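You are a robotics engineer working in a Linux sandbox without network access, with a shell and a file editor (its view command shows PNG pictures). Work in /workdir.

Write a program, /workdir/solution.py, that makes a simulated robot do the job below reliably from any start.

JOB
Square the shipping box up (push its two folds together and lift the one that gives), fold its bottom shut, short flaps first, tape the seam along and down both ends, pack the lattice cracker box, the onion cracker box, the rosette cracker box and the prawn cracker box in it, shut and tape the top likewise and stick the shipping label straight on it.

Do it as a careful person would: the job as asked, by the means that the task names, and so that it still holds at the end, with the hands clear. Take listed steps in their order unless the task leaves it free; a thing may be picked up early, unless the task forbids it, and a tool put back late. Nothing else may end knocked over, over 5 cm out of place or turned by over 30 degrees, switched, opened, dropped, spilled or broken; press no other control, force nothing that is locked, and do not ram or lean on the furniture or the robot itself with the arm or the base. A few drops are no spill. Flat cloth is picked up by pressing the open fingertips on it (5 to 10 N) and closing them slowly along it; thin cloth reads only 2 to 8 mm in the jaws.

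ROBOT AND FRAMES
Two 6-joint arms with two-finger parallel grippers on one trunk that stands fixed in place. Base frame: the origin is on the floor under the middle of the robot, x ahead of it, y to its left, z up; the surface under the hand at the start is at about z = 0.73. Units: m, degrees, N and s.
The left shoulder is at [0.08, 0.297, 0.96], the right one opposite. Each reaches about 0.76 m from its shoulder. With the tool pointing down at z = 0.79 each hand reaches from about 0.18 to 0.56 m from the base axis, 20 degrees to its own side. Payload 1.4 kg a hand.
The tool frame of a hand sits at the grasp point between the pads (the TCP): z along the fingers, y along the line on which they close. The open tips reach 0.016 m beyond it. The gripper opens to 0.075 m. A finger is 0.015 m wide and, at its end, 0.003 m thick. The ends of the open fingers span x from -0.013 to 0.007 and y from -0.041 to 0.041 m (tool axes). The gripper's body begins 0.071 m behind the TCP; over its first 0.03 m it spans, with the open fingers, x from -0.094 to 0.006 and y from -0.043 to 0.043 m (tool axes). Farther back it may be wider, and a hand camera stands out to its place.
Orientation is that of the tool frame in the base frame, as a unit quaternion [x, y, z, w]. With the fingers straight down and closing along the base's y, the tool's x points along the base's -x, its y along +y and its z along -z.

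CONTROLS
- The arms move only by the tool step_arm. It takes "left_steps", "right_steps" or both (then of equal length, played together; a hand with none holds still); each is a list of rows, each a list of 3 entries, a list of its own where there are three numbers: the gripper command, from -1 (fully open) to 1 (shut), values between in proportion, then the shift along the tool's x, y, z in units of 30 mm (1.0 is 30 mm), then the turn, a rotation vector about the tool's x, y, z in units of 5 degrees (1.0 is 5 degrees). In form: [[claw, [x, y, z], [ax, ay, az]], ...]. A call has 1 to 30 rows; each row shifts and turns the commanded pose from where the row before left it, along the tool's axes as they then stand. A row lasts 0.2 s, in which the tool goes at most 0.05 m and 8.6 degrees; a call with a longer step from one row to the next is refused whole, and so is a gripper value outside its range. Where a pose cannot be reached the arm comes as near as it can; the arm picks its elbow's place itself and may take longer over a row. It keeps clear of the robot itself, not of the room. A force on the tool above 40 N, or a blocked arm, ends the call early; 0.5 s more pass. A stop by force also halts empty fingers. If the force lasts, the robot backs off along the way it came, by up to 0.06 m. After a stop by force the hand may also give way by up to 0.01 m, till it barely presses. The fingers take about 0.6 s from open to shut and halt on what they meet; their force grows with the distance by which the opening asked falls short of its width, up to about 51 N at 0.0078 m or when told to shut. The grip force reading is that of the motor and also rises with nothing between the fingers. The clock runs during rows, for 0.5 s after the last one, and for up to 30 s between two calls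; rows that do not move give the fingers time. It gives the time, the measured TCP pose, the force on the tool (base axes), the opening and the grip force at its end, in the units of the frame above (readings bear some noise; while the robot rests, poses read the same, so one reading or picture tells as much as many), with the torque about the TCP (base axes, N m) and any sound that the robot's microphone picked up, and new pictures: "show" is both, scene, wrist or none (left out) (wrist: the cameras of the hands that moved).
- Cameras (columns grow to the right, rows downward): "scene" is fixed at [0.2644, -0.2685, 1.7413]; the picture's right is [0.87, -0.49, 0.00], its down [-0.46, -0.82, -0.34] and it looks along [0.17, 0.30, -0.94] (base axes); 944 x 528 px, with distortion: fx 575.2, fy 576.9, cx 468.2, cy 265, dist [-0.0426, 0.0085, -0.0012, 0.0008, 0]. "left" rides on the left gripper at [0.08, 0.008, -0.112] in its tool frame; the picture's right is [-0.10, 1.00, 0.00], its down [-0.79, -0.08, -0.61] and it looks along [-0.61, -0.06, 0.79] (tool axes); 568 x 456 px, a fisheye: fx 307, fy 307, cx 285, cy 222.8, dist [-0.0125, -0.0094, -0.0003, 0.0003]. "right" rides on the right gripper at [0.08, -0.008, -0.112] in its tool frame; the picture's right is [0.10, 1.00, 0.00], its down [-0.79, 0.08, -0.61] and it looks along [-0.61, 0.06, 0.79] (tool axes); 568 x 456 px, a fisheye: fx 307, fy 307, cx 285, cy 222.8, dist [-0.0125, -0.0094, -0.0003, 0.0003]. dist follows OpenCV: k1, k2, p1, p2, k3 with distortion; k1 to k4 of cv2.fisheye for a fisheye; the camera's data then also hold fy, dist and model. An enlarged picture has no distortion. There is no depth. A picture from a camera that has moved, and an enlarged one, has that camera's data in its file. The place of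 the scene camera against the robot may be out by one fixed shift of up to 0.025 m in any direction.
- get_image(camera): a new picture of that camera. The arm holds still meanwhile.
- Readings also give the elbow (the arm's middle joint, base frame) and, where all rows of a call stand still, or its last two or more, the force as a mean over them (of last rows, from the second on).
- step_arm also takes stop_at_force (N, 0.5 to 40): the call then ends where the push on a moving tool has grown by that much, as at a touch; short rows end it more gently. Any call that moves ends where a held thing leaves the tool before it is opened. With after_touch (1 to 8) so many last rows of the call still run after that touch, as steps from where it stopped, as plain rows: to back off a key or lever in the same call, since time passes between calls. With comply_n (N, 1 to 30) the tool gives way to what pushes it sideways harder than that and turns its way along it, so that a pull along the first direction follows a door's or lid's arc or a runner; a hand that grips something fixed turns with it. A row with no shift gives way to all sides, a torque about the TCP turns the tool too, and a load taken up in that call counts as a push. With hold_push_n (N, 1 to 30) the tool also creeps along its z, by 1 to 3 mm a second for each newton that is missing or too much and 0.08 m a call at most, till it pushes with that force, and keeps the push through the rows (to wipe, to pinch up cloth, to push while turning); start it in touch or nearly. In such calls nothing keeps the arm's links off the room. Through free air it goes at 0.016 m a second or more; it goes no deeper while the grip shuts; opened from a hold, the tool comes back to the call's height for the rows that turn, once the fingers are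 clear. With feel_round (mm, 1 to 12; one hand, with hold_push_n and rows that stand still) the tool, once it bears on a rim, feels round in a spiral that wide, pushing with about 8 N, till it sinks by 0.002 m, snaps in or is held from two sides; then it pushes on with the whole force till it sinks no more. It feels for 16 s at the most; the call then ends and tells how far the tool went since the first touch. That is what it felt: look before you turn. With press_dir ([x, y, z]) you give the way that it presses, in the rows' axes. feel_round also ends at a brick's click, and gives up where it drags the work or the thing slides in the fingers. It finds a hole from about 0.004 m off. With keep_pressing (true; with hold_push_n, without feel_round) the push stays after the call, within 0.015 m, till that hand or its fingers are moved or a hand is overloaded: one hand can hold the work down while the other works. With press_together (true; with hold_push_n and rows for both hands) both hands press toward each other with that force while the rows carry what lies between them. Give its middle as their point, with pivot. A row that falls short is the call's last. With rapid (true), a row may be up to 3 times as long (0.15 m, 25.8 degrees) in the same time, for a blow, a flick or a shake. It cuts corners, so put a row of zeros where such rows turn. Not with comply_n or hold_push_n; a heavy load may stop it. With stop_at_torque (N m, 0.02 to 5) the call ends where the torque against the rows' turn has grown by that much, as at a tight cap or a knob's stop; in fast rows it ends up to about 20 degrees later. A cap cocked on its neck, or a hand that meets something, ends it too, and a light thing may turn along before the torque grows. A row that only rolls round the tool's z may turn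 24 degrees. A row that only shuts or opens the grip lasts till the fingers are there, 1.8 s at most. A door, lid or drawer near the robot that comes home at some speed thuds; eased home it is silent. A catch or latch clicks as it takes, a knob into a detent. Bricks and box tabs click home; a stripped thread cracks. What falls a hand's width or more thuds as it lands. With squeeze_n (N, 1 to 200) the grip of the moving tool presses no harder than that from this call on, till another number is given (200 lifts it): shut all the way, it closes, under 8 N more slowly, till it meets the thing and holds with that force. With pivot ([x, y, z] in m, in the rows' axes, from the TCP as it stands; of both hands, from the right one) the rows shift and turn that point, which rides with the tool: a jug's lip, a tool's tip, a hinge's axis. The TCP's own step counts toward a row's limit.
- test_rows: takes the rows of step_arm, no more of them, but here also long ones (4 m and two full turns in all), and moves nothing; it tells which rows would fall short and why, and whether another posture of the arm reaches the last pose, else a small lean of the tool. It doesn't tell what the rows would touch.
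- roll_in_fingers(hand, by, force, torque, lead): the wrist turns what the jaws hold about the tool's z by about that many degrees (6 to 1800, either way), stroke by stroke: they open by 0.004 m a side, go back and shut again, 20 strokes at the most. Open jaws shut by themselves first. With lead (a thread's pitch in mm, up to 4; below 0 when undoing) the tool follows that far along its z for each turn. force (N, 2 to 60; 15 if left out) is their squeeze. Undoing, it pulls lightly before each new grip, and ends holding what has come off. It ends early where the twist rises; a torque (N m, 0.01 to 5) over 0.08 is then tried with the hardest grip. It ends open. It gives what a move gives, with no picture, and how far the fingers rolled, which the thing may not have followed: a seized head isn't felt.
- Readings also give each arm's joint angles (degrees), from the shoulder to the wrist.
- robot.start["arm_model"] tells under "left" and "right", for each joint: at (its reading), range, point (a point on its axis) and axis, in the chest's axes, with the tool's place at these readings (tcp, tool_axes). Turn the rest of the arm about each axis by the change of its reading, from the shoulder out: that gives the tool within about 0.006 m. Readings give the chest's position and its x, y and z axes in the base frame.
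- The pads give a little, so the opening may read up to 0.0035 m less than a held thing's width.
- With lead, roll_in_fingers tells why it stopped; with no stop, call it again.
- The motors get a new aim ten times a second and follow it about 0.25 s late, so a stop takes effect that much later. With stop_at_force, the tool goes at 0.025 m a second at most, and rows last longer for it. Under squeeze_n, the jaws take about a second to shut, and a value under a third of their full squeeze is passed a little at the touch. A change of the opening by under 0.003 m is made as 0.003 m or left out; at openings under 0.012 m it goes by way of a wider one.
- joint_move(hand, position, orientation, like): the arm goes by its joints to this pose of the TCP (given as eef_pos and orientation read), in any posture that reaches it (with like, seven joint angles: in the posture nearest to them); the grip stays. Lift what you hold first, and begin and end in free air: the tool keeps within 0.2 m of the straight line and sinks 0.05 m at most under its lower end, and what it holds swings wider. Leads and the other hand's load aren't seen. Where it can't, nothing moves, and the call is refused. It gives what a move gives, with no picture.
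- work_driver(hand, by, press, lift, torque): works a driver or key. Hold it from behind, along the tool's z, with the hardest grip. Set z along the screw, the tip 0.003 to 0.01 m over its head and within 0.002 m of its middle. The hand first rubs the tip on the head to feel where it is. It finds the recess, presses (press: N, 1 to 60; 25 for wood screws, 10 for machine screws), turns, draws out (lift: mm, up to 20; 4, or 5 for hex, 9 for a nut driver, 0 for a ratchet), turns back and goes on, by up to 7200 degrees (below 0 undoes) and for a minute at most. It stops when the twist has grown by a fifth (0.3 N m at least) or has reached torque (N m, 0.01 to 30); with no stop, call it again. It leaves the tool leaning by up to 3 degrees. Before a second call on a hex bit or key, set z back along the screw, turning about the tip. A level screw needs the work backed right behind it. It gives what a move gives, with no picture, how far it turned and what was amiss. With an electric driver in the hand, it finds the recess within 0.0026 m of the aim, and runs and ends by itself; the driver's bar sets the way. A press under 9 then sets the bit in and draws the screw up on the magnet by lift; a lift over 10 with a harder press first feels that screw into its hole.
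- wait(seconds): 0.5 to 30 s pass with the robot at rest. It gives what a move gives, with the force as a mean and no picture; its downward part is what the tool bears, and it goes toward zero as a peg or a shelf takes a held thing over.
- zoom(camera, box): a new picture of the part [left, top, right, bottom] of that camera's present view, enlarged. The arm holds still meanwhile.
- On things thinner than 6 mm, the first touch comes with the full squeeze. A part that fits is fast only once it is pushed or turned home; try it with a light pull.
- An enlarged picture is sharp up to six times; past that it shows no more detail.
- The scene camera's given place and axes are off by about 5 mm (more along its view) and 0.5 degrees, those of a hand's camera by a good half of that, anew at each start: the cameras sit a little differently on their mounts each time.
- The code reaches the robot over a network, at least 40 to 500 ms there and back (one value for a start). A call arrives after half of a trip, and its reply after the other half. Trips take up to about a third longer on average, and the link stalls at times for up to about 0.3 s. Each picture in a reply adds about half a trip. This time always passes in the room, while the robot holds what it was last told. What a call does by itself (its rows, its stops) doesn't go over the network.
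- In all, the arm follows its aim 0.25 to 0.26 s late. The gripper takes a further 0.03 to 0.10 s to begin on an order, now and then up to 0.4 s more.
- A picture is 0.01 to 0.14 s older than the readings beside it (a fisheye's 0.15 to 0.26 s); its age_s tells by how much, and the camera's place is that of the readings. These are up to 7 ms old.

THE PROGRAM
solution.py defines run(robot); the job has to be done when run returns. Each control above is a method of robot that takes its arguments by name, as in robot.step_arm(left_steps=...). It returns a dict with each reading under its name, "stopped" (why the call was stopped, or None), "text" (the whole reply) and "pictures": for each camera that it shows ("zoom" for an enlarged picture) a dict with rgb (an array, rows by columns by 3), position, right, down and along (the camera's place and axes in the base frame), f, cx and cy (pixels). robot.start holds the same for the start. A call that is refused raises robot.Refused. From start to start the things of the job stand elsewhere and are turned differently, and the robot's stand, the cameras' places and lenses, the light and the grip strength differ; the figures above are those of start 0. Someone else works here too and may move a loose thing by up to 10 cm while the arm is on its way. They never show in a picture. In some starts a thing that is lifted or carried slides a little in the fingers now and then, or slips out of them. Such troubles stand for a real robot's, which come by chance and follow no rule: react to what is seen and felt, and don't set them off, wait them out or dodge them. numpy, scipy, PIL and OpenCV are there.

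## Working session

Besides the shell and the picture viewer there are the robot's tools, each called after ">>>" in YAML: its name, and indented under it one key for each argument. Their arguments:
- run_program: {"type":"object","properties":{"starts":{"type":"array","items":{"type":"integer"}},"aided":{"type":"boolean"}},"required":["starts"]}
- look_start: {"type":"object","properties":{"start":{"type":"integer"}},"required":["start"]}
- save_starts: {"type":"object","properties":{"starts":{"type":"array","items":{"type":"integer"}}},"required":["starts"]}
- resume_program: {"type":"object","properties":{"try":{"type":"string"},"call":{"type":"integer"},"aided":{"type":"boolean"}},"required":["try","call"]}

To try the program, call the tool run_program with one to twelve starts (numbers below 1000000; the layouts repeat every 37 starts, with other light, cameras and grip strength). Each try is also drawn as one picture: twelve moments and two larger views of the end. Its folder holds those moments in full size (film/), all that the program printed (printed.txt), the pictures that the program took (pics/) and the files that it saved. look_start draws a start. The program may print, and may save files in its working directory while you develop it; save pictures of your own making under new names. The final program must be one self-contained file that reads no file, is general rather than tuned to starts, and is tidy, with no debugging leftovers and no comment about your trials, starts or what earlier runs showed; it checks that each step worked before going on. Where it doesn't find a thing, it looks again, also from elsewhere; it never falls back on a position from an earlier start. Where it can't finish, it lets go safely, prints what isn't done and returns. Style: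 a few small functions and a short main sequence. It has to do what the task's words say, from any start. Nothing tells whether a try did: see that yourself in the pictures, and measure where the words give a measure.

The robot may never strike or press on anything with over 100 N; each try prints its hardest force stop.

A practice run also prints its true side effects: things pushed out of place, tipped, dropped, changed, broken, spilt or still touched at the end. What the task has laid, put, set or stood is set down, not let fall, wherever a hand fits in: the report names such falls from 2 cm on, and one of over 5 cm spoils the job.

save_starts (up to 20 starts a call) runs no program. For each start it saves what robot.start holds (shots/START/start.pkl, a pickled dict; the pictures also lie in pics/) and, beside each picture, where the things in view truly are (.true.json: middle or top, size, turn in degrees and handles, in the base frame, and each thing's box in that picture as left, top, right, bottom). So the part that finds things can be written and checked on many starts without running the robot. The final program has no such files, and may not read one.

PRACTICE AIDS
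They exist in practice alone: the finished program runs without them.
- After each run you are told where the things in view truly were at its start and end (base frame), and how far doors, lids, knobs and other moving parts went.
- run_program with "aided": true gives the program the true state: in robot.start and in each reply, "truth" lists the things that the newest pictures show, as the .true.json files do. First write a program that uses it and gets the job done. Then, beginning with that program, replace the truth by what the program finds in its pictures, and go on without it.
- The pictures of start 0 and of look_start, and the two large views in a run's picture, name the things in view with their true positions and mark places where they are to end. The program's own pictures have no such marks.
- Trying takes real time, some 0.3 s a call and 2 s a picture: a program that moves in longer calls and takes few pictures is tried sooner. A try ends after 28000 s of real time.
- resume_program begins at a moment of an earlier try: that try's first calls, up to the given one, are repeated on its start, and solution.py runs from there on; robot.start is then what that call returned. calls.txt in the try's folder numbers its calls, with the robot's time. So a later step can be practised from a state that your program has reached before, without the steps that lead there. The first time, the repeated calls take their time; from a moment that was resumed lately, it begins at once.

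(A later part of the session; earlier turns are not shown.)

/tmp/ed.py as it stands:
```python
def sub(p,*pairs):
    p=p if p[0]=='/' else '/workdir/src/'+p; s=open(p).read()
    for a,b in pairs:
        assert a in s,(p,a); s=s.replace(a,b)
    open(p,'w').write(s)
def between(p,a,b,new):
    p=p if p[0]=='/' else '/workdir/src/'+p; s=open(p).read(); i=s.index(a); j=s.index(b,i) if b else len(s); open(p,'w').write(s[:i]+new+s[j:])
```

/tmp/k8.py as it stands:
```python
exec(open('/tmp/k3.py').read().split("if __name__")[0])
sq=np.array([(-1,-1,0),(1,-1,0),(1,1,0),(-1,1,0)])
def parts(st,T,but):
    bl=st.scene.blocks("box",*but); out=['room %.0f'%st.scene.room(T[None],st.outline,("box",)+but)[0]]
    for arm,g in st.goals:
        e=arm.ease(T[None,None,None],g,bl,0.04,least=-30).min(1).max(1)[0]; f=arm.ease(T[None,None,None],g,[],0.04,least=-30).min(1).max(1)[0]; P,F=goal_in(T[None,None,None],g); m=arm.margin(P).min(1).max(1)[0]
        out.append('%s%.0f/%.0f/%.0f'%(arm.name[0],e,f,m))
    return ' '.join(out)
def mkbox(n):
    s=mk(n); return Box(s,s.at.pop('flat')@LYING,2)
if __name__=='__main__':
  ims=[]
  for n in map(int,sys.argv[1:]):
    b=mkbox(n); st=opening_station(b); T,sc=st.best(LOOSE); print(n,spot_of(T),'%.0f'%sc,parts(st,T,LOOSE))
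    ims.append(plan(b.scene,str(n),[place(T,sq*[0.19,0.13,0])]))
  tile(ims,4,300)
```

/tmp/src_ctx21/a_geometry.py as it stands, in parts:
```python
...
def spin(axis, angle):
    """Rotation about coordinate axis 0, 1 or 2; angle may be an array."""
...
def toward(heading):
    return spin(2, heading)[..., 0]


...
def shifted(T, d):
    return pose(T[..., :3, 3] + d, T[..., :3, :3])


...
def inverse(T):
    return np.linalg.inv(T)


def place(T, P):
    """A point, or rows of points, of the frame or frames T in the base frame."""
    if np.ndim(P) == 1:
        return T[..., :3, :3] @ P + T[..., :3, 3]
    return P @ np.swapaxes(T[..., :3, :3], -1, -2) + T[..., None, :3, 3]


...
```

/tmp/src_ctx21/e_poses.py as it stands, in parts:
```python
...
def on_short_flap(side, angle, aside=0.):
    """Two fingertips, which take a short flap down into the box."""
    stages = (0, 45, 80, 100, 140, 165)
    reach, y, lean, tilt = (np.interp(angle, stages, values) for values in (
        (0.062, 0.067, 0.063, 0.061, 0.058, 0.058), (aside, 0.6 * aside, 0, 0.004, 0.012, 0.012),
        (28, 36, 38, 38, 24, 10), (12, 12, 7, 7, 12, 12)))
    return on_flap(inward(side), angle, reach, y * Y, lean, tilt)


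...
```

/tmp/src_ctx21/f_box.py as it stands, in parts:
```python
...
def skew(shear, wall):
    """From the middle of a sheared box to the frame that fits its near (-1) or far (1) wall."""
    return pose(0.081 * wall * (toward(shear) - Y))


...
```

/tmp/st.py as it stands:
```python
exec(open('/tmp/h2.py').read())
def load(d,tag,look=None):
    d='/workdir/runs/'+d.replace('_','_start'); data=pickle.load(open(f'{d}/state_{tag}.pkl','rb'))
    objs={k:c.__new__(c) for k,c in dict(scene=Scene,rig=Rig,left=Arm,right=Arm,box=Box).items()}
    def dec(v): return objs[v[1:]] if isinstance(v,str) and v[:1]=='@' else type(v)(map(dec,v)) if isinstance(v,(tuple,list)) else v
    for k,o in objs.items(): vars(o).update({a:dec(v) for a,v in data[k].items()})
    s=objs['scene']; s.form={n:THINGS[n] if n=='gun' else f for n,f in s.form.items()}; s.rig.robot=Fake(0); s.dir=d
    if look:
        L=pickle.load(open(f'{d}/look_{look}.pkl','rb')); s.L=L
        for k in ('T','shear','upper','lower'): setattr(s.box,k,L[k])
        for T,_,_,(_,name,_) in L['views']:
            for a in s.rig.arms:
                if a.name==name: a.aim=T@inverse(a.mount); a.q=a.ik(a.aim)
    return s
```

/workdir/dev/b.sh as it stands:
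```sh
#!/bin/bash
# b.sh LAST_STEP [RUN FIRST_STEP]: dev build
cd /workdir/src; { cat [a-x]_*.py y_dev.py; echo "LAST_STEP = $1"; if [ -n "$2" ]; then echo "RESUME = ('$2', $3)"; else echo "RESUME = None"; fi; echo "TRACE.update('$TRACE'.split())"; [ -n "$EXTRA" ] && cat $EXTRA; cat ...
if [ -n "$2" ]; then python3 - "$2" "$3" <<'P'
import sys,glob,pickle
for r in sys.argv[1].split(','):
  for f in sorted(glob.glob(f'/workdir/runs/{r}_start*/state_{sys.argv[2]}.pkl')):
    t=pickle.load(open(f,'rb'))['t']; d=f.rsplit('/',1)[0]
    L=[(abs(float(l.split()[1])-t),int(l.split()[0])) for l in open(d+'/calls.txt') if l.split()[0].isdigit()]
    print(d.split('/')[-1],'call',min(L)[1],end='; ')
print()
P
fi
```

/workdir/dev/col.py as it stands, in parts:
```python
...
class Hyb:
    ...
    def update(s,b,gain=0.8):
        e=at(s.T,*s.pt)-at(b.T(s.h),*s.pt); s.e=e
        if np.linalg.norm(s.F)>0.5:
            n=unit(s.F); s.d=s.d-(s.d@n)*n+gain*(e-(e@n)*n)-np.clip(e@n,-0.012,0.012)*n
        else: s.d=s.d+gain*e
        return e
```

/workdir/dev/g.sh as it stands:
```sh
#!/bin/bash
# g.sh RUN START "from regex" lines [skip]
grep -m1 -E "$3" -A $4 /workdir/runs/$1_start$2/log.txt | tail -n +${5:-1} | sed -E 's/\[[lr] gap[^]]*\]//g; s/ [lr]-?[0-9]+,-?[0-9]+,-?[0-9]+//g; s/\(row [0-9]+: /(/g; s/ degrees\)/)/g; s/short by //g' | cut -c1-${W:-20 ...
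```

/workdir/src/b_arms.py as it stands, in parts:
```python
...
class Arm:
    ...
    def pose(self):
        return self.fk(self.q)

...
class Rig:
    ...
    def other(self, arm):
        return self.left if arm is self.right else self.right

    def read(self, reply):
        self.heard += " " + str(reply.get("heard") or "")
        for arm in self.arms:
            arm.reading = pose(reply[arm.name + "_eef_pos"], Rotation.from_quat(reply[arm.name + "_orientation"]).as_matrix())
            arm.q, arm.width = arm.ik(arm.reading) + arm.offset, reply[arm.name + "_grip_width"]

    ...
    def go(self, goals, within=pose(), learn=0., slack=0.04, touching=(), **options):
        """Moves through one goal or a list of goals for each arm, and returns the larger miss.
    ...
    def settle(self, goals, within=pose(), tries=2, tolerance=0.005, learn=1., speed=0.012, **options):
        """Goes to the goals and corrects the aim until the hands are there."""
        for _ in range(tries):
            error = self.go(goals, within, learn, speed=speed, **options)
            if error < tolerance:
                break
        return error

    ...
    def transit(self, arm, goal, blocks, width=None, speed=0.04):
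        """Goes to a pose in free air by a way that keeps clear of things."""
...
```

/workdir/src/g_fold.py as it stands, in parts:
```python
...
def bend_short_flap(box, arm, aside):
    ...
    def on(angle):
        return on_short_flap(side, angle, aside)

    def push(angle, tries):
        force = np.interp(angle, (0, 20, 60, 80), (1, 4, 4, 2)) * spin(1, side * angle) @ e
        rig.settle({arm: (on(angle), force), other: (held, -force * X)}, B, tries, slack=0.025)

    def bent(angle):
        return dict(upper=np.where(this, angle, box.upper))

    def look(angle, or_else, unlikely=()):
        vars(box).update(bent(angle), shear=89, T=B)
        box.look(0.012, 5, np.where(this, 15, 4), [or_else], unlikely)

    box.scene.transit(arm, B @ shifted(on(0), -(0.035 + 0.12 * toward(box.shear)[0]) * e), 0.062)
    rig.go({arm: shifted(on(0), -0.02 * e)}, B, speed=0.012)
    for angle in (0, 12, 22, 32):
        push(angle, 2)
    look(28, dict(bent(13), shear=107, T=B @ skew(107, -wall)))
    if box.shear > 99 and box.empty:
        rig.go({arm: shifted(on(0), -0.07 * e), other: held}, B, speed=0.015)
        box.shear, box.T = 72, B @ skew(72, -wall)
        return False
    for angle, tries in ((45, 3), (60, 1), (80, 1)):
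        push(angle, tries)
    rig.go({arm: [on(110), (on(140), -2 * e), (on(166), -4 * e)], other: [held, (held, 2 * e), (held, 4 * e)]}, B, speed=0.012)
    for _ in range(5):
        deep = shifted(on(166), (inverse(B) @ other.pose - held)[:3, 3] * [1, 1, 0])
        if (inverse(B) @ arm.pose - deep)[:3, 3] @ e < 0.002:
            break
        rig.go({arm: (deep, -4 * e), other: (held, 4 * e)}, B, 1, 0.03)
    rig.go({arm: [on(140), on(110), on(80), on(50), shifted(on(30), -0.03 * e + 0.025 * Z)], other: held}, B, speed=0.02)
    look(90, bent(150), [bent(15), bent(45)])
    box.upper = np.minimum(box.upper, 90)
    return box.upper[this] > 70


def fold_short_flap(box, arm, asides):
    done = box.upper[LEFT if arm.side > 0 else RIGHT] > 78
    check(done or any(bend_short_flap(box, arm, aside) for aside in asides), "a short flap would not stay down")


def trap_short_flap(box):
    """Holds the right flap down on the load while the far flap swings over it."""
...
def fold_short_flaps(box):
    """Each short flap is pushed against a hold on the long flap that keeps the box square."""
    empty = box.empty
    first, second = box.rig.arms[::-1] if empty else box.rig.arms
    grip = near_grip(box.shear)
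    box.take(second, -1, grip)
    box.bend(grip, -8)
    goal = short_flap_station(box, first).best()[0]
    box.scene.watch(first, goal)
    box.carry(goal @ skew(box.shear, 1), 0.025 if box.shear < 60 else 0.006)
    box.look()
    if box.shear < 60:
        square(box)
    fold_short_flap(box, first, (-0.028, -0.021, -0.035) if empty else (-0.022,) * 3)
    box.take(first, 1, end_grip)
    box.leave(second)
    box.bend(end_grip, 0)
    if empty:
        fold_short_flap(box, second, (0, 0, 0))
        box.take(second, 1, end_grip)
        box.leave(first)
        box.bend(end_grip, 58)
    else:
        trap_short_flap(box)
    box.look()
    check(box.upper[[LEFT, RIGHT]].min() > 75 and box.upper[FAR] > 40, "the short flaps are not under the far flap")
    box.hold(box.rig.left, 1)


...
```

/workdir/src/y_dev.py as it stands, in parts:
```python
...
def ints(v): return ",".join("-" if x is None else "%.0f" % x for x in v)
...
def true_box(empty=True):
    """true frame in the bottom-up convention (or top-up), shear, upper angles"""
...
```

```bash
cd /workdir; for s in 41 47 51; do echo "--- $s"; W=170 dev/g.sh 126 $s "^== 2" 24 | cut -c1-170; done
```

```text
--- 41
== 2 stand_up #136 t=271 spot (0.428,-0.052,-70) 14
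 #141 stand_up (0.497,-0.123,-82) mv1 25[1,0,-0,0] 84 T24[0,-0,0,0] e21,12,2/1 
 #156 stand_up (0.425,-0.060,-69) mv8 43[-3,1,-0,3] 55/9 T41[0,-0,0,1] e19,10,-0/3 
== 3 fold_short_flaps #156 t=308
 #160 take (0.421,-0.061,-71) mv5 42[-1,-0,1,-2] 73 T41[0,-0,0,1] e14,9,-0/1  spot (0.428,-0.064,-92) 14
 #172 fold_shor (0.385,-0.125,-93) mv14 42[-1,-1,-3,1] 50/60 T40[0,-0,-3,1] e17,10,-3/1 
 #183 square (0.415,-0.102,-91) mv9 63[1,-3,-5,3] 60 T62[0,2,-3,1] e19,8,-5/2 
 #194 look (0.419,-0.034,-91) mv33 113[-1,13,-5,0] 14/55/23/69 T112[0,16,-4,1] e18,8,-3/2 
 #205 look (0.418,-0.039,-91) mv27 110[-2,10,-5,1] 14/52/16/46 T109[0,14,-3,1] e18,8,-4/2 
 #217 look (0.415,-0.038,-92) mv29 111[-3,12,-5,-0] 19/52/35/36 T110[0,17,-4,1] e16,7,-3/2 
 #218 Trouble: a short flap would not stay down fold_short_flaps fold_short_flap check
== 53 recover #218 t=410
 #227 locate (0.412,-0.088,-92) mv8 71[-1,12,-1,-3] 77/30/26/77/46/5/3/11/9/8/8/9/7 T71[0,7,-1,0] e17,9,-0/1 
 #230 locate (0.413,-0.088,-92) mv0 71[-1,6,-1,-2] 72/73/58/65/44/53/51/42/45/47/41 T71[0,7,-1,0] e17,9,-0/1 
== 103 fold_short_flaps #230 t=423
 #234 take (0.412,-0.088,-92) mv1 72[-1,6,-0,-3] 66 T71[0,7,-1,0] e16,9,-0/1  spot (0.428,-0.064,-92) 14
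 #245 fold_shor (0.413,-0.094,-93) mv11 71[-2,6,1,-3] 65 T70[0,6,-0,0] e17,9,-2/1 
 #257 look (0.423,-0.073,-91) mv7 79[-3,23,2,-3] 46/19/20/34 T77[0,10,1,-0] e14,7,-0/1 
 #267 look (0.426,-0.089,-90) mv23 78[-6,17,2,-4] 49/24/51/52/26/18/34/33 T75[0,7,-2,-1] e19,4,-9/2 
 #278 look (0.430,-0.062,-90) mv11 87[-4,21,2,-5] 46/18/9/16 T87[0,11,0,-1] e17,7,-6/1 
 #288 look (0.427,-0.068,-89) mv4 85[-4,42,2,-3] 51/41/54/57/16/12/16/21 T78[0,17,0,-1] e17,0,-3/2 
 #301 look (0.428,-0.064,-88) mv3 85[-3,20,2,-3] 50/21/32/23 T77[0,18,1,-2] e16,-2,-1/1 
 #311 look (0.428,-0.065,-86) mv4 84[-5,14,-2,-4] 40/34/46/45/55/57/70/60 T77[0,17,-0,-2] e18,-1,-9/3 
 #311 Trouble: a short flap would not stay down fold_short_flaps fold_short_flap check
== 153 recover #311 t=564
--- 47
== 2 stand_up #147 t=277 spot (0.416,-0.064,-70) 16
 #152 stand_up (0.475,-0.229,-98) mv1 24[0,0,0,-1] 73 T24[0,-0,0,0] e16,17,-0/1 
 #167 stand_up (0.415,-0.078,-70) mv14 40[-2,-0,1,-1] 83 T38[0,-0,0,1] e11,15,-0/1 
== 3 fold_short_flaps #167 t=313
 #171 take (0.414,-0.077,-69) mv2 39[-1,-1,2,-1] 88 T38[0,-0,0,1] e10,17,-0/2  spot (0.404,-0.064,-92) 15
 #183 fold_shor (0.366,-0.126,-92) mv6 39[-0,-0,-7,2] 70 T38[0,-0,-4,1] e13,16,-4/2 
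 #194 square (0.396,-0.114,-96) mv21 63[-0,-1,-9,2] 42/60 T61[0,2,-3,1] e19,5,-6/-2 
 #205 look (0.402,-0.039,-93) mv40 110[-0,10,-10,3] 12/86 T107[0,14,-5,1] e16,16,-5/-0 
 #216 look (0.402,-0.044,-93) mv34 107[1,13,-10,3] 16/72 T104[0,14,-4,1] e17,16,-5/-1 
 #229 look (0.399,-0.038,-93) mv41 111[1,11,-10,3] 12/87 T108[0,14,-4,1] e16,16,-5/0 
 #230 Trouble: a short flap would not stay down fold_short_flaps fold_short_flap check
== 53 recover #230 t=406
 #239 locate (0.389,-0.092,-91) mv17 64[0,5,1,1] 43/18/25/78/23/23/0/6/3/2/6/11/16 T66[0,1,-2,1] e14,19,-0/1 
 #242 locate (0.389,-0.092,-91) mv0 65[-0,7,2,1] 80/82/74/66/44/64/60/43/48/44/49 T66[0,1,-2,1] e14,19,-0/1 
== 103 fold_short_flaps #242 t=420
 #246 take (0.388,-0.093,-91) mv1 65[-1,6,-3,0] 78 T66[0,1,-2,1] e13,17,-0/1  spot (0.404,-0.064,-92) 15
 #258 fold_shor (0.394,-0.095,-92) mv3 65[-1,7,-6,1] 77 T66[0,1,-3,1] e14,19,-2/2 
 #269 look (0.403,-0.067,-91) mv5 89[-0,37,-3,1] 89/47 T88[0,41,-3,1] e10,16,-1/2 
 #281 look (0.392,-0.079,-93) mv21 86[1,150,-1,0] 73/83/85/88 T85[0,151,-2,-1] e14,17,-1/2 
 #285 take (0.392,-0.077,-93) mv2 85[3,90,-1,-0] 78 T85[0,150,-2,-1] e13,19,-1/2 
 #300 look (0.389,-0.094,-91) mv11 91[16,90,1,-1] 75/48 T92[14,91,-1,-1] e12,17,-1/2 
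 #310 look (0.393,-0.086,-93) mv4 89[92,91,-3,-1] 79/50/82/75 T88[94,91,-1,-1] e13,17,-0/2 
 #314 take (0.394,-0.086,-93) mv1 89[93,92,-4,-1] 85 T88[94,91,-1,-1] e14,18,-0/1 
 #326 fold_shor (0.389,-0.085,-93) mv5 88[92,91,-1,57] 77 T88[89,91,-1,58] e13,18,-1/2 
== 4 fold_long_flaps #326 t=559 spot (0.392,-0.124,-46) 15
--- 51
== 2 stand_up #154 t=287 spot (0.416,-0.064,-70) 16
 #160 stand_up (0.477,-0.101,-98) mv5 22[0,0,-0,-0] 81 T22[0,0,0,0] e-5,-7,1/-1 
 #177 stand_up (0.417,-0.073,-70) mv9 37[-2,3,2,0] 77 T35[0,-0,0,1] e-4,-2,-0/-1 
== 3 fold_short_flaps #177 t=331
 #181 take (0.416,-0.073,-69) mv1 36[-1,4,4,-1] 84 T35[0,-0,0,1] e-5,-2,-0/-0  spot (0.440,-0.028,-92) 14
 #193 fold_shor (0.398,-0.090,-92) mv7 35[-2,3,-6,1] 72 T35[-1,-0,-3,1] e-4,-1,-3/-1 
 #205 square (0.425,-0.069,-91) mv14 64[1,3,-5,2] 61 T62[-1,2,-3,1] e-5,-7,-6/0 
 #216 look (0.432,-0.002,-91) mv31 110[-1,14,-7,1] 28/91 T110[-1,17,-4,1] e-3,-6,-5/-0 
 #227 look (0.433,-0.004,-91) mv29 109[-2,11,-7,1] 28/90 T108[-1,15,-4,0] e-3,-6,-4/-0 
 #239 look (0.440,-0.026,-91) mv10 89[-3,23,-9,1] 91/85 T89[-1,23,-5,0] e-3,-5,-3/-1 
 #254 look (0.429,-0.043,-93) mv11 87[-4,45,-9,-1] 69/62/87/87 T87[-1,113,-4,-1] e-2,-4,-4/-1 
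 #254 Trouble: a short flap would not stay down fold_short_flaps fold_short_flap check
== 53 recover #254 t=445
 #263 locate (0.426,-0.043,-93) mv3 88[-5,5,-3,-2] 26/18/37/85/85/11/8/15/13/11/21/22/14 T87[-1,112,-2,-1] e-3,-5,-0/-1 
 #266 locate (0.426,-0.043,-93) mv0 88[-6,11,-3,-2] 88/85/79/84/66/80/78/52/69/52/52 T87[-1,112,-2,-1] e-3,-5,-0/-1 
== 103 fold_short_flaps #266 t=462
 #270 take (0.426,-0.044,-93) mv1 88[-5,11,-3,-1] 77 T87[-1,112,-2,-1] e-3,-6,-0/-1  spot (0.440,-0.028,-92) 14
 #281 fold_shor (0.437,-0.028,-92) mv4 87[-4,10,-4,-3] 88 T87[-1,112,-3,-1] e-4,-5,-2/-1 
 #291 look (0.437,-0.031,-92) mv7 87[-3,36,-2,-2] 89/39 T88[-1,109,-3,-1] e-4,-5,-1/-1 
 #301 look (0.433,-0.038,-93) mv14 84[-4,150,-4,-2] 87/91/87/84 T84[-1,155,-2,-1] e-3,-5,-1/-1 
 #305 take (0.435,-0.035,-93) mv3 85[-3,90,-7,-1] 83 T84[-1,155,-2,-1] e-1,-3,-1/-1 
 #320 look (0.439,-0.055,-92) mv13 92[14,94,-5,-1] 76/55 T92[14,94,-1,-1] e-2,-4,-1/-0 
 #330 look (0.436,-0.042,-94) mv2 89[94,94,-4,-2] 82/61/76/79 T88[95,94,-1,-2] e-3,-2,-1/-1 
 #333 take (0.436,-0.045,-94) mv2 89[94,92,-3,-3] 80 T88[95,94,-1,-2] e-3,-5,-0/-1 
 #345 fold_shor (0.441,-0.042,-94) mv5 89[92,94,-4,57] 68 T88[89,94,-1,58] e-2,-5,-1/-1 
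```

```bash
cd /workdir; cat > /tmp/x2.py <<'EOF'
MOST=0
def fingers(box):
    T,sh,ang=true_box(box.empty)
    if T is None: return ""
    out=""
    a=box.rig.right; P=place(a.pose,np.array([[-0.013,s*(a.width/2+0.0015),0.016] for s in (-1,1)]))
    shift=OFF[0] if OFF else 0
    W=T@skew(sh,-1)@pose((0.111,-0.081,0.05),spin(2,sh-90))
    return " F "+" ".join(ints(p*1000) for p in place(inverse(W),P-shift))
OFF=[]
_bt=box_truth
def box_truth(box,ref=None):
    if ref is None:
        T,sh,ang=true_box(box.empty)
        if T is not None and not OFF: OFF.append((box.T-T)[:3,3]*[1,1,0])
    return _bt(box,ref)+(fingers(box) if ref is not None else "")
EOF
EXTRA=/tmp/x2.py TRACE="push bend_short_flap" dev/b.sh 3 126 3 | grep -oE "126_start(41|47|51|48) call [0-9]+"
```

```text
126_start41 call 153
126_start47 call 164
126_start48 call 195
126_start51 call 174
```

>>> resume_program:
  try: "126_start47"
  call: 164
  aided: true

```text
start 47: the program ran to its end; ended at 393 s after 63 calls; force stops 0; side effects: order carton front bottom is still touched; picture: runs/131_start47/film.png
truly, at the start (base frame, m): shipping box middle [0.333, -0.133, 0.732], turned -78.0 degrees; lattice cracker box middle [0.272, 0.068, 0.749], turned 106.0 degrees; shipping box inside top [0.289, -0.143, 0.813], turned -78.0 degrees; onion cracker box middle [0.258, 0.289, 0.749], turned -92.0 degrees; rosette cracker box middle [0.394, 0.226, 0.749], turned -19.0 degrees; prawn cracker box middle [0.378, 0.101, 0.749], turned -8.0 degrees; shipping label middle [0.561, 0.074, 0.805], turned -67.0 degrees; shipping box left bottom flap middle [0.241, -0.123, 0.738], turned to 0.0 degrees (shut 90.0, open 0.0); shipping box left wall middle [0.326, -0.104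, 0.738], turned to 2.0 degrees (shut 90.0, open 0.0); shipping box front bottom flap middle [0.244, -0.153, 0.732], turned to 0.0 degrees (shut 90.0, open 0.0); shipping box left top flap middle [0.412, -0.085, 0.738], turned to 0.0 degrees (shut 90.0, open 0.0); shipping box front top flap middle [0.422, -0.114, 0.732], turned to 0.0 degrees (shut 90.0, open 0.0); shipping box back bottom flap middle [0.277, -0.309, 0.741], turned to 0.0 degrees (shut 90.0, open 0.0); shipping box back wall middle [0.367, -0.29, 0.741], turned to 178.0 degrees (shut 90.0, open 0.0); shipping box back top flap middle [0.456, -0.27, 0.741], turned to 0.0 degrees (shut 90.0, open 0.0); shipping box right bottom flap middle [0.288, -0.338, 0.735], turned to -0.0 degrees (shut 90.0, open 0.0)
truly, at the end (base frame, m): shipping box middle [0.304, -0.079, 0.861], turned -93.0 degrees; onion cracker box middle [0.258, 0.289, 0.749], turned -92.0 degrees; shipping label middle [0.561, 0.074, 0.805], turned -67.0 degrees; shipping box front bottom flap middle [0.297, -0.079, 0.952], turned to -1.8 degrees (shut 90.0, open 0.0); shipping box right bottom flap middle [0.368, -0.217, 0.954], turned to 1.5 degrees (shut 90.0, open 0.0); shipping box left bottom flap middle [0.381, 0.005, 0.954], turned to 0.0 degrees (shut 90.0, open 0.0); shipping box right wall middle [0.375, -0.219, 0.867], turned to 72.3 degrees (shut 90.0, open 0.0); shipping box left wall middle [0.388, 0.005, 0.867], turned to 72.3 degrees (shut 90.0, open 0.0); shipping box back bottom flap middle [0.45, -0.135, 0.964], turned to 0.8 degrees (shut 90.0, open 0.0); shipping box front top flap middle [0.312, -0.079, 0.77], turned to 1.1 degrees (shut 90.0, open 0.0); shipping box right top flap middle [0.381, -0.219,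 0.779], turned to 0.3 degrees (shut 90.0, open 0.0); shipping box back wall middle [0.458, -0.135, 0.873], turned to 107.7 degrees (shut 90.0, open 0.0); shipping box left top flap middle [0.394, 0.005, 0.78], turned to -1.0 degrees (shut 90.0, open 0.0); shipping box back top flap middle [0.464, -0.135, 0.781], turned to 0.8 degrees (shut 90.0, open 0.0); label feeder middle [0.585, 0.084, 0.767], turned -67.0 degrees; leaflet middle [0.707, -0.274, 0.863], turned -94.0 degrees
truly, parts that move: shipping box left bottom flap turns from 90 (shut) to 0 (open) degrees: 0 at the start, 0 to 0 on the way, 0 at the end; shipping box left wall turns from 90 (shut) to 0 (open) degrees: 2 at the start, 2 to 116.4 on the way, 72.3 at the end; shipping box front bottom flap turns from 90 (shut) to 0 (open) degrees: 0 at the start, -4.7 to 1.5 on the way, -1.8 at the end; shipping box left top flap turns from 90 (shut) to 0 (open) degrees: 0 at the start, -1.1 to 0.4 on the way, -1 at the end; shipping box front top flap turns from 90 (shut) to 0 (open) degrees: 0 at the start, -0.4 to 1.7 on the way, 1.1 at the end; shipping box back bottom flap turns from 90 (shut) to 0 (open) degrees: 0 at the start, -5.3 to 2.3 on the way, 0.8 at the end; shipping box back wall turns from 90 (shut) to 0 (open) degrees: 178 at the start, 63.6 to 178 on the way, 107.7 at the end; shipping box back top flap turns from 90 (shut) to 0 (open) degrees: 0 at the start, 0 to 0.8 on the way, 0.8 at the end
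```

```bash
cd /workdir; cut -c1-200 runs/131_start47/log.txt | head -40; ls runs/131_start47/pics | head -50 | tr '\n' ' '
```

```text
== 3 fold_short_flaps #0 t=313
 #4 take (0.414,-0.078,-69) mv1 40[-1,-2,2,-1] 85 T38[0,-0,0,1] e10,15,-0/2 l-0,0,-0 r-1,0,0  spot (0.404,-0.064,-92) 15
 #16 fold_shor (0.366,-0.123,-92) mv7 40[0,-0,-8,2] 66 T39[0,-0,-4,1] e14,15,-3/1 l-1,-1,-2 r1,-0,-1 
 #28 square (0.392,-0.107,-91) mv15 61[1,-1,-8,2] 49/56 T60[0,2,-3,1] e13,13,-5/2 l-1,0,-1 r-1,-0,1 
  #30 L1777  r6,3,1 f3,1,1 T70[0,3,-3,1] @39,-17,6/4,0,-2 F -6,106,60 17,45,51
  #31 L1767  r-3,1,3 f2,1,1 l1,-2,-0 f-1,-1,0 T85[0,5,-2,1] @20,-13,7/5,0,-2 F -9,102,61 -1,38,52
  #32 L1767  r-1,-2,-0 f4,1,1 l1,-2,0 f-3,1,2 T89[0,9,-2,1] @15,-13,7/4,-0,-2 F -14,101,58 -10,36,50
  #33 L1767  r6,-7,-5 f5,1,3 l1,-1,1 f-6,0,0 T89[0,14,-3,1] @14,-12,6/4,-0,-2 F -17,95,52 -13,31,45
  #34 L1767  r3,2,-2 f5,1,3 l1,1,0 f-3,1,-0 T92[0,14,-4,1] @9,-10,5/3,-0,-2 F -14,102,56 -15,38,46
  #35 L1767  r3,7,4 f5,2,1 l1,1,0 f-1,0,2 T107[0,14,-4,1] @-12,-13,4/3,-0,-1 F 5,112,60 -13,51,48
  #36 L1767  r-2,5,3 f5,1,2 l1,0,0 f-5,-1,2 T114[0,14,-4,1] @-20,-16,4/3,-0,-1 F 12,111,59 -13,52,48
 #39 look (0.397,-0.033,-90) mv36 113[0,16,-7,4] 14/74 T114[0,14,-4,1] e11,15,-4/3 l-0,-1,-0 r1,1,-2 
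  #40 L1782  r-1,-3,-4 f-1,-1,-2 l1,-2,-1 f-1,-1,1 T68[0,2,-3,1] @43,-20,6/4,-0,-2 F 30,119,54 55,60,46
  #42 L1777  r4,3,1 f1,1,1 T74[0,2,-3,1] @35,-17,6/4,0,-2 F -5,114,59 15,53,50
  #43 L1767  r-2,2,2 f3,1,-1 l1,-1,1 f-2,-0,-0 T86[0,4,-2,1] @19,-14,6/4,-0,-2 F -6,110,60 -0,46,51
  #44 L1767  r-0,-1,2 f2,1,1 l1,-2,0 f-3,-1,-2 T89[0,9,-2,1] @16,-15,6/4,-0,-2 F -15,109,60 -10,45,51
  #45 L1767  r4,-5,-3 f4,1,1 l2,-1,1 f-4,-2,-0 T96[0,12,-2,1] @5,-14,6/4,-0,-2 F -6,108,53 -11,43,45
  #46 L1767  r0,0,-2 f5,0,1 l1,-1,1 f-5,-2,-1 T101[0,12,-2,1] @-2,-15,6/4,-0,-2 F -1,113,54 -11,49,45
  #47 L1767  r2,3,2 f5,1,2 l1,0,1 f-3,-2,0 T110[0,13,-3,1] @-14,-17,5/4,-0,-1 F 10,117,55 -11,56,45
 #50 look (0.397,-0.037,-90) mv32 110[1,14,-7,5] 17/69 T110[0,13,-3,1] e12,17,-5/2 l1,-0,-1 r-0,-1,-1 
  #51 L1782  r-2,-3,-3 f0,-1,-1 l1,-1,0 f-1,0,-0 T69[0,2,-2,1] @43,-20,6/4,0,-2 F 26,125,55 51,66,47
  #53 L1777  r5,2,1 f1,2,2 T72[0,2,-2,1] @39,-19,6/4,0,-2 F -5,101,60 17,40,51
  #54 L1767  r-4,2,2 f1,1,2 l1,-1,0 f-2,-1,-0 T86[0,4,-2,1] @19,-15,6/4,0,-2 F -8,96,62 -2,32,52
  #55 L1767  r-0,-3,1 f3,-1,-0 l1,-2,1 f-2,1,-1 T89[0,9,-2,1] @16,-15,6/4,0,-2 F -14,95,61 -10,31,52
  #56 L1767  r7,-8,-6 f5,-1,2 l1,-0,1 f-3,0,0 T89[0,15,-3,1] @15,-14,5/3,0,-1 F -17,89,51 -14,25,44
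  #57 L1767  r4,-2,-5 f6,-1,1 l0,1,1 f-3,-0,1 T90[0,15,-4,1] @12,-13,4/2,0,-1 F -15,93,54 -15,28,45
  #58 L1767  r-0,12,8 f4,-0,0 l0,1,1 f-5,-2,0 T111[0,14,-4,1] @-16,-18,4/3,0,-1 F 9,114,65 -13,54,51
  #59 L1767  r-5,10,6 f6,1,3 l0,1,1 f-4,-1,0 T116[0,14,-4,1] @-23,-21,3/2,0,-1 F 14,113,64 -13,56,51
 #62 look (0.393,-0.030,-89) mv40 116[-0,16,-7,5] 16/68 T116[0,14,-4,1] e11,16,-3/3 l-2,-0,-0 r1,0,-2 
  #63 L1782  r-1,-3,-4 f-1,0,-0 l1,-2,0 f-1,-2,-1 T72[0,2,-2,1] @39,-21,6/4,0,-2 F 38,113,55 59,52,47
 #63 Trouble: a short flap would not stay down fold_short_flaps fold_short_flap check
== 53 recover #63 t=392
200_scene.json 200_scene.png 201_left.json 201_left.png 202_right.json 202_right.png 212_scene.json 212_scene.png 213_left.json 213_left.png 214_right.json 214_right.png 224_scene.json 224_scene.png 225_left.json 225_left.png 226_right.json 226_right.png 228_scene.json 228_scene.png 229_scene.json 229_scene.png 230_scene.json 230_scene.png 231_scene.json 231_scene.png 232_scene.json 232_scene.png 233_scene.json 233_scene.png 234_scene.json 234_scene.png 235_scene.json 235_scene.png 236_left.json 236_left.png 237_right.json 237_right.png 238_scene.json 238_scene.png 240_scene.json 240_scene.png 241_scene.json 241_scene.png 242_scene.json 242_scene.png 243_scene.json 243_scene.png 244_scene.json 244_scene.png 
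```

```bash
cd /workdir; cat /tmp/v3.py; sed -n '/^def carton/,/^THINGS/p' src/c_vision.py | head -60; python3 /tmp/v3.py 126_51:266
```

```text
exec(open('/tmp/h2.py').read())
ims=[]
for a in sys.argv[1:]:
    d,n=a.split(':'); d='/workdir/runs/'+d.replace('_','_start'); L=pickle.load(open(f'{d}/look_{n}.pkl','rb')); vs=undump(d,L['views'])
    ims+=[v.picture['rgb'][36:492,200:768] if 'scene' in v.file else v.picture['rgb'] for v in vs]+[np.zeros((456,568,3),np.uint8)]*(3-len(vs))
tile(ims,3,520)
def carton(shear=90, upper=(0, 0, 0, 0), lower=(0, 0, 0, 0)):
    """The box's faces: for the left, right, near and far wall in turn, the wall, its upper and its lower flap."""
    across, faces = toward(shear), []
    walls = ((-0.111 * X, -across, 0.081, 0.047), (0.111 * X, across, 0.081, 0.047),
             (-0.081 * across, X, 0.111, 0.051), (0.081 * across, -X, 0.111, 0.051))
    for (middle, run, half, hinge), *angles in zip(walls, upper, lower):
        faces.append([middle, half * run, hinge * Z])
        for end, (along, inward, _) in zip((Z, -Z), toward(angles)):
            out = 0.04 * (along * end + inward * np.cross(Z, run))
            faces.append([middle + hinge * end + out, (half - 0.003) * run, out])
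    return np.array(faces)


def cracker_model(colour):
    return model((np.delete(brick((0.0425, 0.027, 0.019)), 4, 0), colour), (sheet(0, -0.0065, 0.0425, 0.0205, 0.019), colour),
                 (sheet(0, 0.0205, 0.0425, 0.0065, 0.019), "band"))


def rim(x, y):
    return np.vstack([sheet(s * x, 0, 0.03, y) for s in (1, -1)] + [sheet(0, s * y, x, 0.03) for s in (1, -1)])


CRACKERS = ("lattice", "onion", "rosette", "prawn")
HUB, ROLLER = np.array([0.1245, 0.026, 0]), np.array([0.229, -0.034, 0])
DRUM = np.array([[HUB + 0.051 * toward(a), 0.0137 * toward(a + 90), 0.025 * Z] for a in range(0, 360, 30)])
TAPE = np.array([[(0.194, 0.006, 0), (0.025, -0.045, 0), 0.024 * Z]])
LEAF = 0.149 * spin(1, 27)[:, 2]
LYING, HALF_TURN = pose(R=spin(0, 90)), pose(R=spin(2, 180))
GUN_OUTLINE = np.vstack([grid((-0.06, 0, 0.06), [0], [0]), HUB + 0.055 * toward(np.arange(0, 360, 45)), ROLLER + [0.015, 0, 0]])
CRACKER_OUTLINE = grid((-0.043, 0, 0.043), (-0.027, 0.027), [0])
TABLE_TOP = np.array([0.362, 0.603, 1])
TABLE_RIM = model((rim(0.33, 0.57), "table"), (rim(0.39, 0.63), "beyond"))
THINGS = dict(  # model, height of its frame, and the middle and half sizes of the room that it takes
```

View /workdir/pics/a.png

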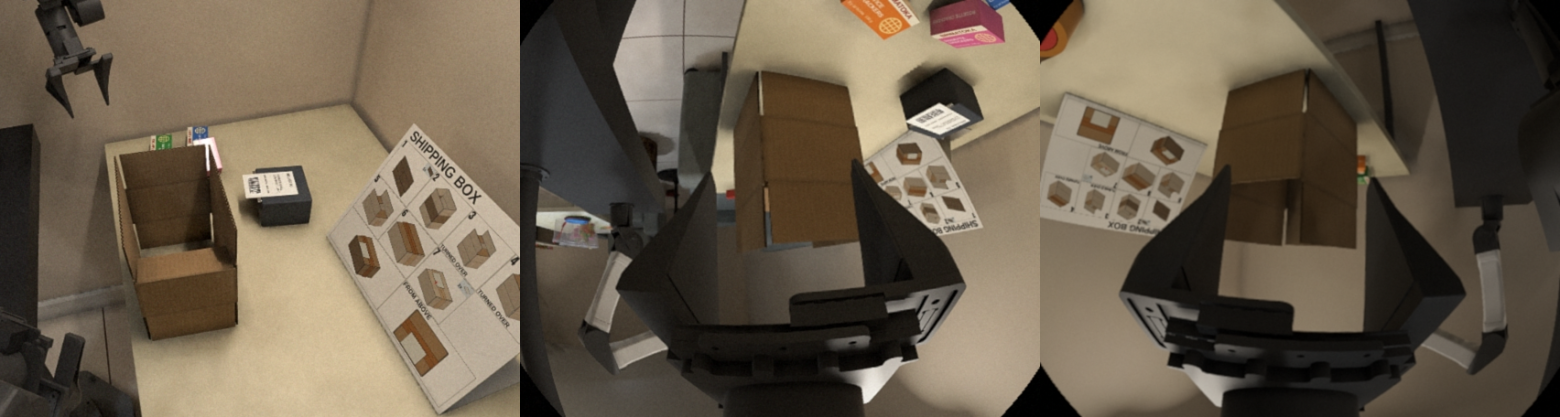

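```bash
cd /workdir; cat /tmp/k10.py; python3 /tmp/k10.py 126_41 126_47 126_51 126_48 126_52 126_42 2>&1 | cut -c1-260
```

```text
exec(open('/tmp/k8.py').read().split("if __name__=='__main__':\n  ims")[0]); exec(open('/tmp/st.py').read().split('\n',1)[1])
def getbox(n):
    if '_' in n:
        b=load(n,0).box
        for a in b.rig.arms: a.folded=Arm(a.name,a.side).folded
        return b
    return mkbox(int(n))
def stations(b): return dict(zip('op st tu pa sL sR tB tT'.split(),[opening_station(b), standing_station(b), turning_station(b), packing_station(b)]+[short_flap_station(b,a) for a in b.rig.arms]+[taping_station(b,z) for z in (STANDING,UPRIGHT)]))
if __name__=='__main__':
  ims=[]
  for n in sys.argv[1:]:
    b=getbox(n); ex=[]; print(n,'table',spot_of(b.scene.at['table']),'label',spot_of(b.scene.at['label']),'flat',spot_of(b.T))
    for k,st in stations(b).items():
        T,sc=st.best(LOOSE)
        if sc<10: print('  ',k,spot_of(T),'%.0f'%sc,parts(st,T,LOOSE)); ex.append(place(T,sq*([0.19,0.13,0] if k=='op' else [0.11,0.08,0])))
    ims.append(plan(b.scene,str(n),ex))
  tile(ims,4,300)
126_41 table [ 0.683 -0.102  1.304] label [ 0.658  0.163 25.928] flat [  0.456  -0.126 -72.866]
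126_47 table [ 0.583 -0.146  1.527] label [ 0.566  0.095 24.997] flat [  0.364  -0.197 -76.224]
   op [  0.476  -0.256 -94.224] 9 room 9 l10/18/34 r18/18/45 r47/47/47 l13/13/41 l27/27/38 l27/27/38 l40/40/40
126_51 table [ 0.662 -0.125 -1.074] label [  0.656   0.121 -10.309] flat [  0.478  -0.11  -88.25 ]
126_48 table [ 0.627 -0.166  0.277] label [ 0.611  0.202 10.312] flat [  0.457  -0.234 -74.481]
126_52 table [ 0.673 -0.05   1.274] label [  0.638   0.25  -18.446] flat [  0.482  -0.07  -86.534]
126_42 table [ 0.708 -0.152  1.269] label [ 0.657  0.235 28.235] flat [  0.489  -0.147 -70.232]
```

```bash
cd /workdir; python3 - <<'EOF'
exec(open('/tmp/ed.py').read())
sub('/workdir/src/e_poses.py',
("(0.062, 0.067, 0.063, 0.061, 0.058, 0.058), (aside, 0.6 * aside, 0, 0.004, 0.012, 0.012),","(0.066, 0.067, 0.063, 0.061, 0.058, 0.058), (aside, 0.6 * aside, 0, 0.004, 0.012, 0.012),"),
("(28, 36, 38, 38, 24, 10), (12, 12, 7, 7, 12, 12)))","(28, 36, 38, 38, 24, 10), (4, 5, 7, 7, 12, 12)))"))
between('/workdir/src/g_fold.py','    def push(angle, tries):','def fold_short_flap(box','''    def push(angle, tries):
        force = np.interp(angle, (0, 20, 60, 80), (1, 4, 4, 2)) * spin(1, side * angle) @ e
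        give = np.interp(angle, (0, 22, 45, 70), (0, 0.008, 0.008, 0)) * e
        rig.settle({arm: (shifted(on(angle), give), force), other: (held, -force * X)}, B, tries, slack=0.025)

    def following(angle):
        return shifted(on(angle), (inverse(B) @ other.pose - held)[:3, 3] * [1, 1, 0])

    def beyond(angle):
        return (inverse(B) @ arm.pose - following(angle))[:3, 3] @ e

    def bent(angle):
        return dict(upper=np.where(this, angle, box.upper))

    def look(angle, or_else):
        vars(box).update(bent(angle), shear=89, T=B)
        box.look(0.012, 5, np.where(this, 15, 4), [or_else])

    def back_off():
        rig.go({arm: [arm.pose, B @ shifted(on(0), -0.07 * e)], other: B @ held}, speed=0.015)
        vars(box).update(bent(5), shear=72 if box.empty else 90)
        box.T = B @ skew(box.shear, -wall)
        box.look(0.015, 8)
        return False

    box.scene.transit(arm, B @ shifted(on(0), -(0.035 + 0.12 * toward(box.shear)[0]) * e), 0.062)
    rig.go({arm: shifted(on(0), -0.02 * e)}, B, speed=0.012)
    for angle in (0, 12, 22, 32):
        push(angle, 2)
    look(28, dict(bent(13), shear=107, T=B @ skew(107, -wall)))
    if box.shear > 99 and box.empty:
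        return back_off()
    for angle, tries in ((45, 3), (60, 1), (80, 1)):
        push(angle, tries)
    if beyond(80) < -0.025:
        return back_off()
    rig.go({arm: [on(110), (on(140), -2 * e), (on(166), -4 * e)], other: [held, (held, 2 * e), (held, 4 * e)]}, B, speed=0.012)
    for _ in range(5):
        if beyond(166) > 0.002:
            rig.go({arm: (following(166), -4 * e), other: (held, 4 * e)}, B, 1, 0.03)
    rig.go({arm: [on(140), on(110), on(80), on(50), shifted(on(30), -0.03 * e + 0.025 * Z)], other: held}, B, speed=0.02)
    look(90, bent(150))
    box.upper = np.minimum(box.upper, 90)
    return box.upper[this] > 70


''')
sub('/workdir/src/g_fold.py',("(-0.028, -0.021, -0.035) if empty","(-0.033, -0.038, -0.028) if empty"))
EOF
python3 /tmp/k10.py 126_41 126_47 126_51 126_48 126_52 126_42 6 9 18 21 22 23 28 31 34 36 2>&1 | grep -E "sL|sR" | cut -c1-200;  EXTRA=/tmp/x2.py TRACE="push bend_short_flap" dev/b.sh 3 126 3 | grep -oE "126_start(41|47|51|48) call [0-9]+"
```

```text
126_start41 call 153
126_start47 call 164
126_start48 call 195
126_start51 call 174
```

>>> resume_program:
  try: "126_start47"
  call: 164
  aided: true

```text
start 47: the program ran to its end; ended at 434 s after 97 calls; force stops 0; side effects: order carton back bottom is still touched; picture: runs/132_start47/film.png
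truly, at the start (base frame, m): shipping box middle [0.333, -0.133, 0.732], turned -78.0 degrees; lattice cracker box middle [0.272, 0.068, 0.749], turned 106.0 degrees; shipping box inside top [0.289, -0.143, 0.813], turned -78.0 degrees; onion cracker box middle [0.258, 0.289, 0.749], turned -92.0 degrees; rosette cracker box middle [0.394, 0.226, 0.749], turned -19.0 degrees; prawn cracker box middle [0.378, 0.101, 0.749], turned -8.0 degrees; shipping label middle [0.561, 0.074, 0.805], turned -67.0 degrees; shipping box left bottom flap middle [0.241, -0.123, 0.738], turned to 0.0 degrees (shut 90.0, open 0.0); shipping box left wall middle [0.326, -0.104, 0.738], turned to 2.0 degrees (shut 90.0, open 0.0); shipping box front bottom flap middle [0.244, -0.153, 0.732], turned to 0.0 degrees (shut 90.0, open 0.0); shipping box left top flap middle [0.412, -0.085, 0.738], turned to 0.0 degrees (shut 90.0, open 0.0); shipping box front top flap middle [0.422, -0.114, 0.732], turned to 0.0 degrees (shut 90.0, open 0.0); shipping box back bottom flap middle [0.277, -0.309, 0.741], turned to 0.0 degrees (shut 90.0, open 0.0); shipping box back wall middle [0.367, -0.29, 0.741], turned to 178.0 degrees (shut 90.0, open 0.0); shipping box back top flap middle [0.456, -0.27, 0.741], turned to 0.0 degrees (shut 90.0, open 0.0); shipping box right bottom flap middle [0.288, -0.338, 0.735], turned to -0.0 degrees (shut 90.0, open 0.0)
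truly, at the end (base frame, m): shipping box middle [0.29, -0.089, 0.862], turned -93.0 degrees; lattice cracker box middle [0.452, 0.302, 0.749], turned 147.0 degrees; shipping box inside top [0.371, -0.094, 0.907], turned -93.0 degrees; onion cracker box middle [0.258, 0.289, 0.749], turned -92.0 degrees; prawn cracker box middle [0.573, 0.272, 0.749], turned -122.0 degrees; shipping label middle [0.561, 0.074, 0.805], turned -67.0 degrees; shipping box left bottom flap middle [0.373, -0.026, 0.91], turned to 88.1 degrees (shut 90.0, open 0.0); shipping box left wall middle [0.378, 0.015, 0.862], turned to 87.7 degrees (shut 90.0, open 0.0); shipping box back bottom flap middle [0.418, -0.103, 0.936], turned to 56.5 degrees (shut 90.0, open 0.0); shipping box back wall middle [0.453, -0.105, 0.863], turned to 92.3 degrees (shut 90.0, open 0.0); shipping box front bottom flap middle [0.288, -0.089, 0.953], turned to -0.9 degrees (shut 90.0, open 0.0); shipping box right bottom flap middle [0.368, -0.168, 0.909], turned to 90.5 degrees (shut 90.0, open 0.0); shipping box left top flap middle [0.379, 0.015, 0.775], turned to -1.0 degrees (shut 90.0, open 0.0); shipping box right wall middle [0.364, -0.209, 0.863], turned to 87.7 degrees (shut 90.0, open 0.0); shipping box back top flap middle [0.453, -0.105, 0.772], turned to 1.5 degrees (shut 90.0, open 0.0); shipping box front top flap middle [0.291, -0.089, 0.77], turned to 0.1 degrees (shut 90.0, open 0.0)
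truly, parts that move: shipping box left bottom flap turns from 90 (shut) to 0 (open) degrees: 0 at the start, 0 to 167.6 on the way, 88.1 at the end; shipping box left wall turns from 90 (shut) to 0 (open) degrees: 2 at the start, 2 to 111.1 on the way, 87.7 at the end; shipping box front bottom flap turns from 90 (shut) to 0 (open) degrees: 0 at the start, -8.6 to 1 on the way, -0.9 at the end; shipping box left top flap turns from 90 (shut) to 0 (open) degrees: 0 at the start, -1.1 to 0 on the way, -1 at the end; shipping box front top flap turns from 90 (shut) to 0 (open) degrees: 0 at the start, -3 to 1.6 on the way, 0.1 at the end; shipping box back bottom flap turns from 90 (shut) to 0 (open) degrees: 0 at the start, -6.7 to 56.5 on the way, 56.5 at the end; shipping box back wall turns from 90 (shut) to 0 (open) degrees: 178 at the start, 68.9 to 178 on the way, 92.3 at the end; shipping box back top flap turns from 90 (shut) to 0 (open) degrees: 0 at the start, -1.4 to 2.5 on the way, 1.5 at the end
```

>>> resume_program:
  try: "126_start41"
  call: 153
  aided: true

```text
start 41: the program ran to its end; ended at 431 s after 94 calls; force stops 0; side effects: order carton back bottom is still touched; picture: runs/133_start41/film.png
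truly, at the start (base frame, m): shipping box middle [0.415, -0.058, 0.732], turned -75.0 degrees; lattice cracker box middle [0.433, 0.164, 0.749], turned -99.0 degrees; shipping box inside top [0.372, -0.07, 0.813], turned -75.0 degrees; onion cracker box middle [0.453, 0.389, 0.749], turned -52.0 degrees; rosette cracker box middle [0.537, 0.143, 0.749], turned -73.0 degrees; prawn cracker box middle [0.607, 0.312, 0.749], turned -49.0 degrees; shipping label middle [0.648, 0.145, 0.805], turned -66.0 degrees; shipping box left bottom flap middle [0.323, -0.052, 0.738], turned to 0.0 degrees (shut 90.0, open 0.0); shipping box front bottom flap middle [0.327, -0.083, 0.732], turned to 0.0 degrees (shut 90.0, open 0.0); shipping box left wall middle [0.407, -0.029, 0.738], turned to 2.0 degrees (shut 90.0, open 0.0); shipping box left top flap middle [0.491, -0.006, 0.738], turned to 0.0 degrees (shut 90.0, open 0.0); shipping box back bottom flap middle [0.369, -0.237, 0.741], turned to 0.0 degrees (shut 90.0, open 0.0); shipping box front top flap middle [0.503, -0.034, 0.732], turned to 0.0 degrees (shut 90.0, open 0.0); shipping box back wall middle [0.457, -0.212, 0.741], turned to 178.0 degrees (shut 90.0, open 0.0); shipping box back top flap middle [0.546, -0.188, 0.741], turned to 0.0 degrees (shut 90.0, open 0.0); label feeder middle [0.672, 0.156, 0.767], turned -66.0 degrees
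truly, at the end (base frame, m): shipping box middle [0.31, -0.078, 0.862], turned -97.0 degrees; lattice cracker box middle [0.433, 0.164, 0.749], turned -99.0 degrees; shipping box inside top [0.391, -0.087, 0.907], turned -97.0 degrees; onion cracker box middle [0.453, 0.389, 0.749], turned -52.0 degrees; rosette cracker box middle [0.539, 0.15, 0.749], turned -73.0 degrees; prawn cracker box middle [0.607, 0.312, 0.749], turned -49.0 degrees; shipping label middle [0.648, 0.145, 0.805], turned -66.0 degrees; shipping box left bottom flap middle [0.398, -0.019, 0.911], turned to 87.2 degrees (shut 90.0, open 0.0); shipping box left wall middle [0.405, 0.021, 0.862], turned to 88.5 degrees (shut 90.0, open 0.0); shipping box back bottom flap middle [0.437, -0.097, 0.936], turned to 57.1 degrees (shut 90.0, open 0.0); shipping box back wall middle [0.472, -0.102, 0.863], turned to 91.5 degrees (shut 90.0, open 0.0); shipping box front bottom flap middle [0.308, -0.077, 0.953], turned to -1.0 degrees (shut 90.0, open 0.0); shipping box right bottom flap middle [0.383, -0.16, 0.911], turned to 88.6 degrees (shut 90.0, open 0.0); shipping box left top flap middle [0.406, 0.021, 0.775], turned to -0.8 degrees (shut 90.0, open 0.0); shipping box right wall middle [0.377, -0.201, 0.863], turned to 88.5 degrees (shut 90.0, open 0.0); shipping box back top flap middle [0.472, -0.102, 0.772], turned to 1.3 degrees (shut 90.0, open 0.0)
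truly, parts that move: shipping box left bottom flap turns from 90 (shut) to 0 (open) degrees: 0 at the start, 0 to 165.6 on the way, 87.2 at the end; shipping box front bottom flap turns from 90 (shut) to 0 (open) degrees: 0 at the start, -6.8 to 2.3 on the way, -1 at the end; shipping box left wall turns from 90 (shut) to 0 (open) degrees: 2 at the start, 2 to 110.8 on the way, 88.5 at the end; shipping box left top flap turns from 90 (shut) to 0 (open) degrees: 0 at the start, -0.9 to 0 on the way, -0.8 at the end; shipping box back bottom flap turns from 90 (shut) to 0 (open) degrees: 0 at the start, -6.4 to 57.1 on the way, 57.1 at the end; shipping box front top flap turns from 90 (shut) to 0 (open) degrees: 0 at the start, -2.9 to 2.2 on the way, 0 at the end; shipping box back wall turns from 90 (shut) to 0 (open) degrees: 178 at the start, 69.2 to 178 on the way, 91.5 at the end; shipping box back top flap turns from 90 (shut) to 0 (open) degrees: 0 at the start, -0.1 to 1.3 on the way, 1.3 at the end
```

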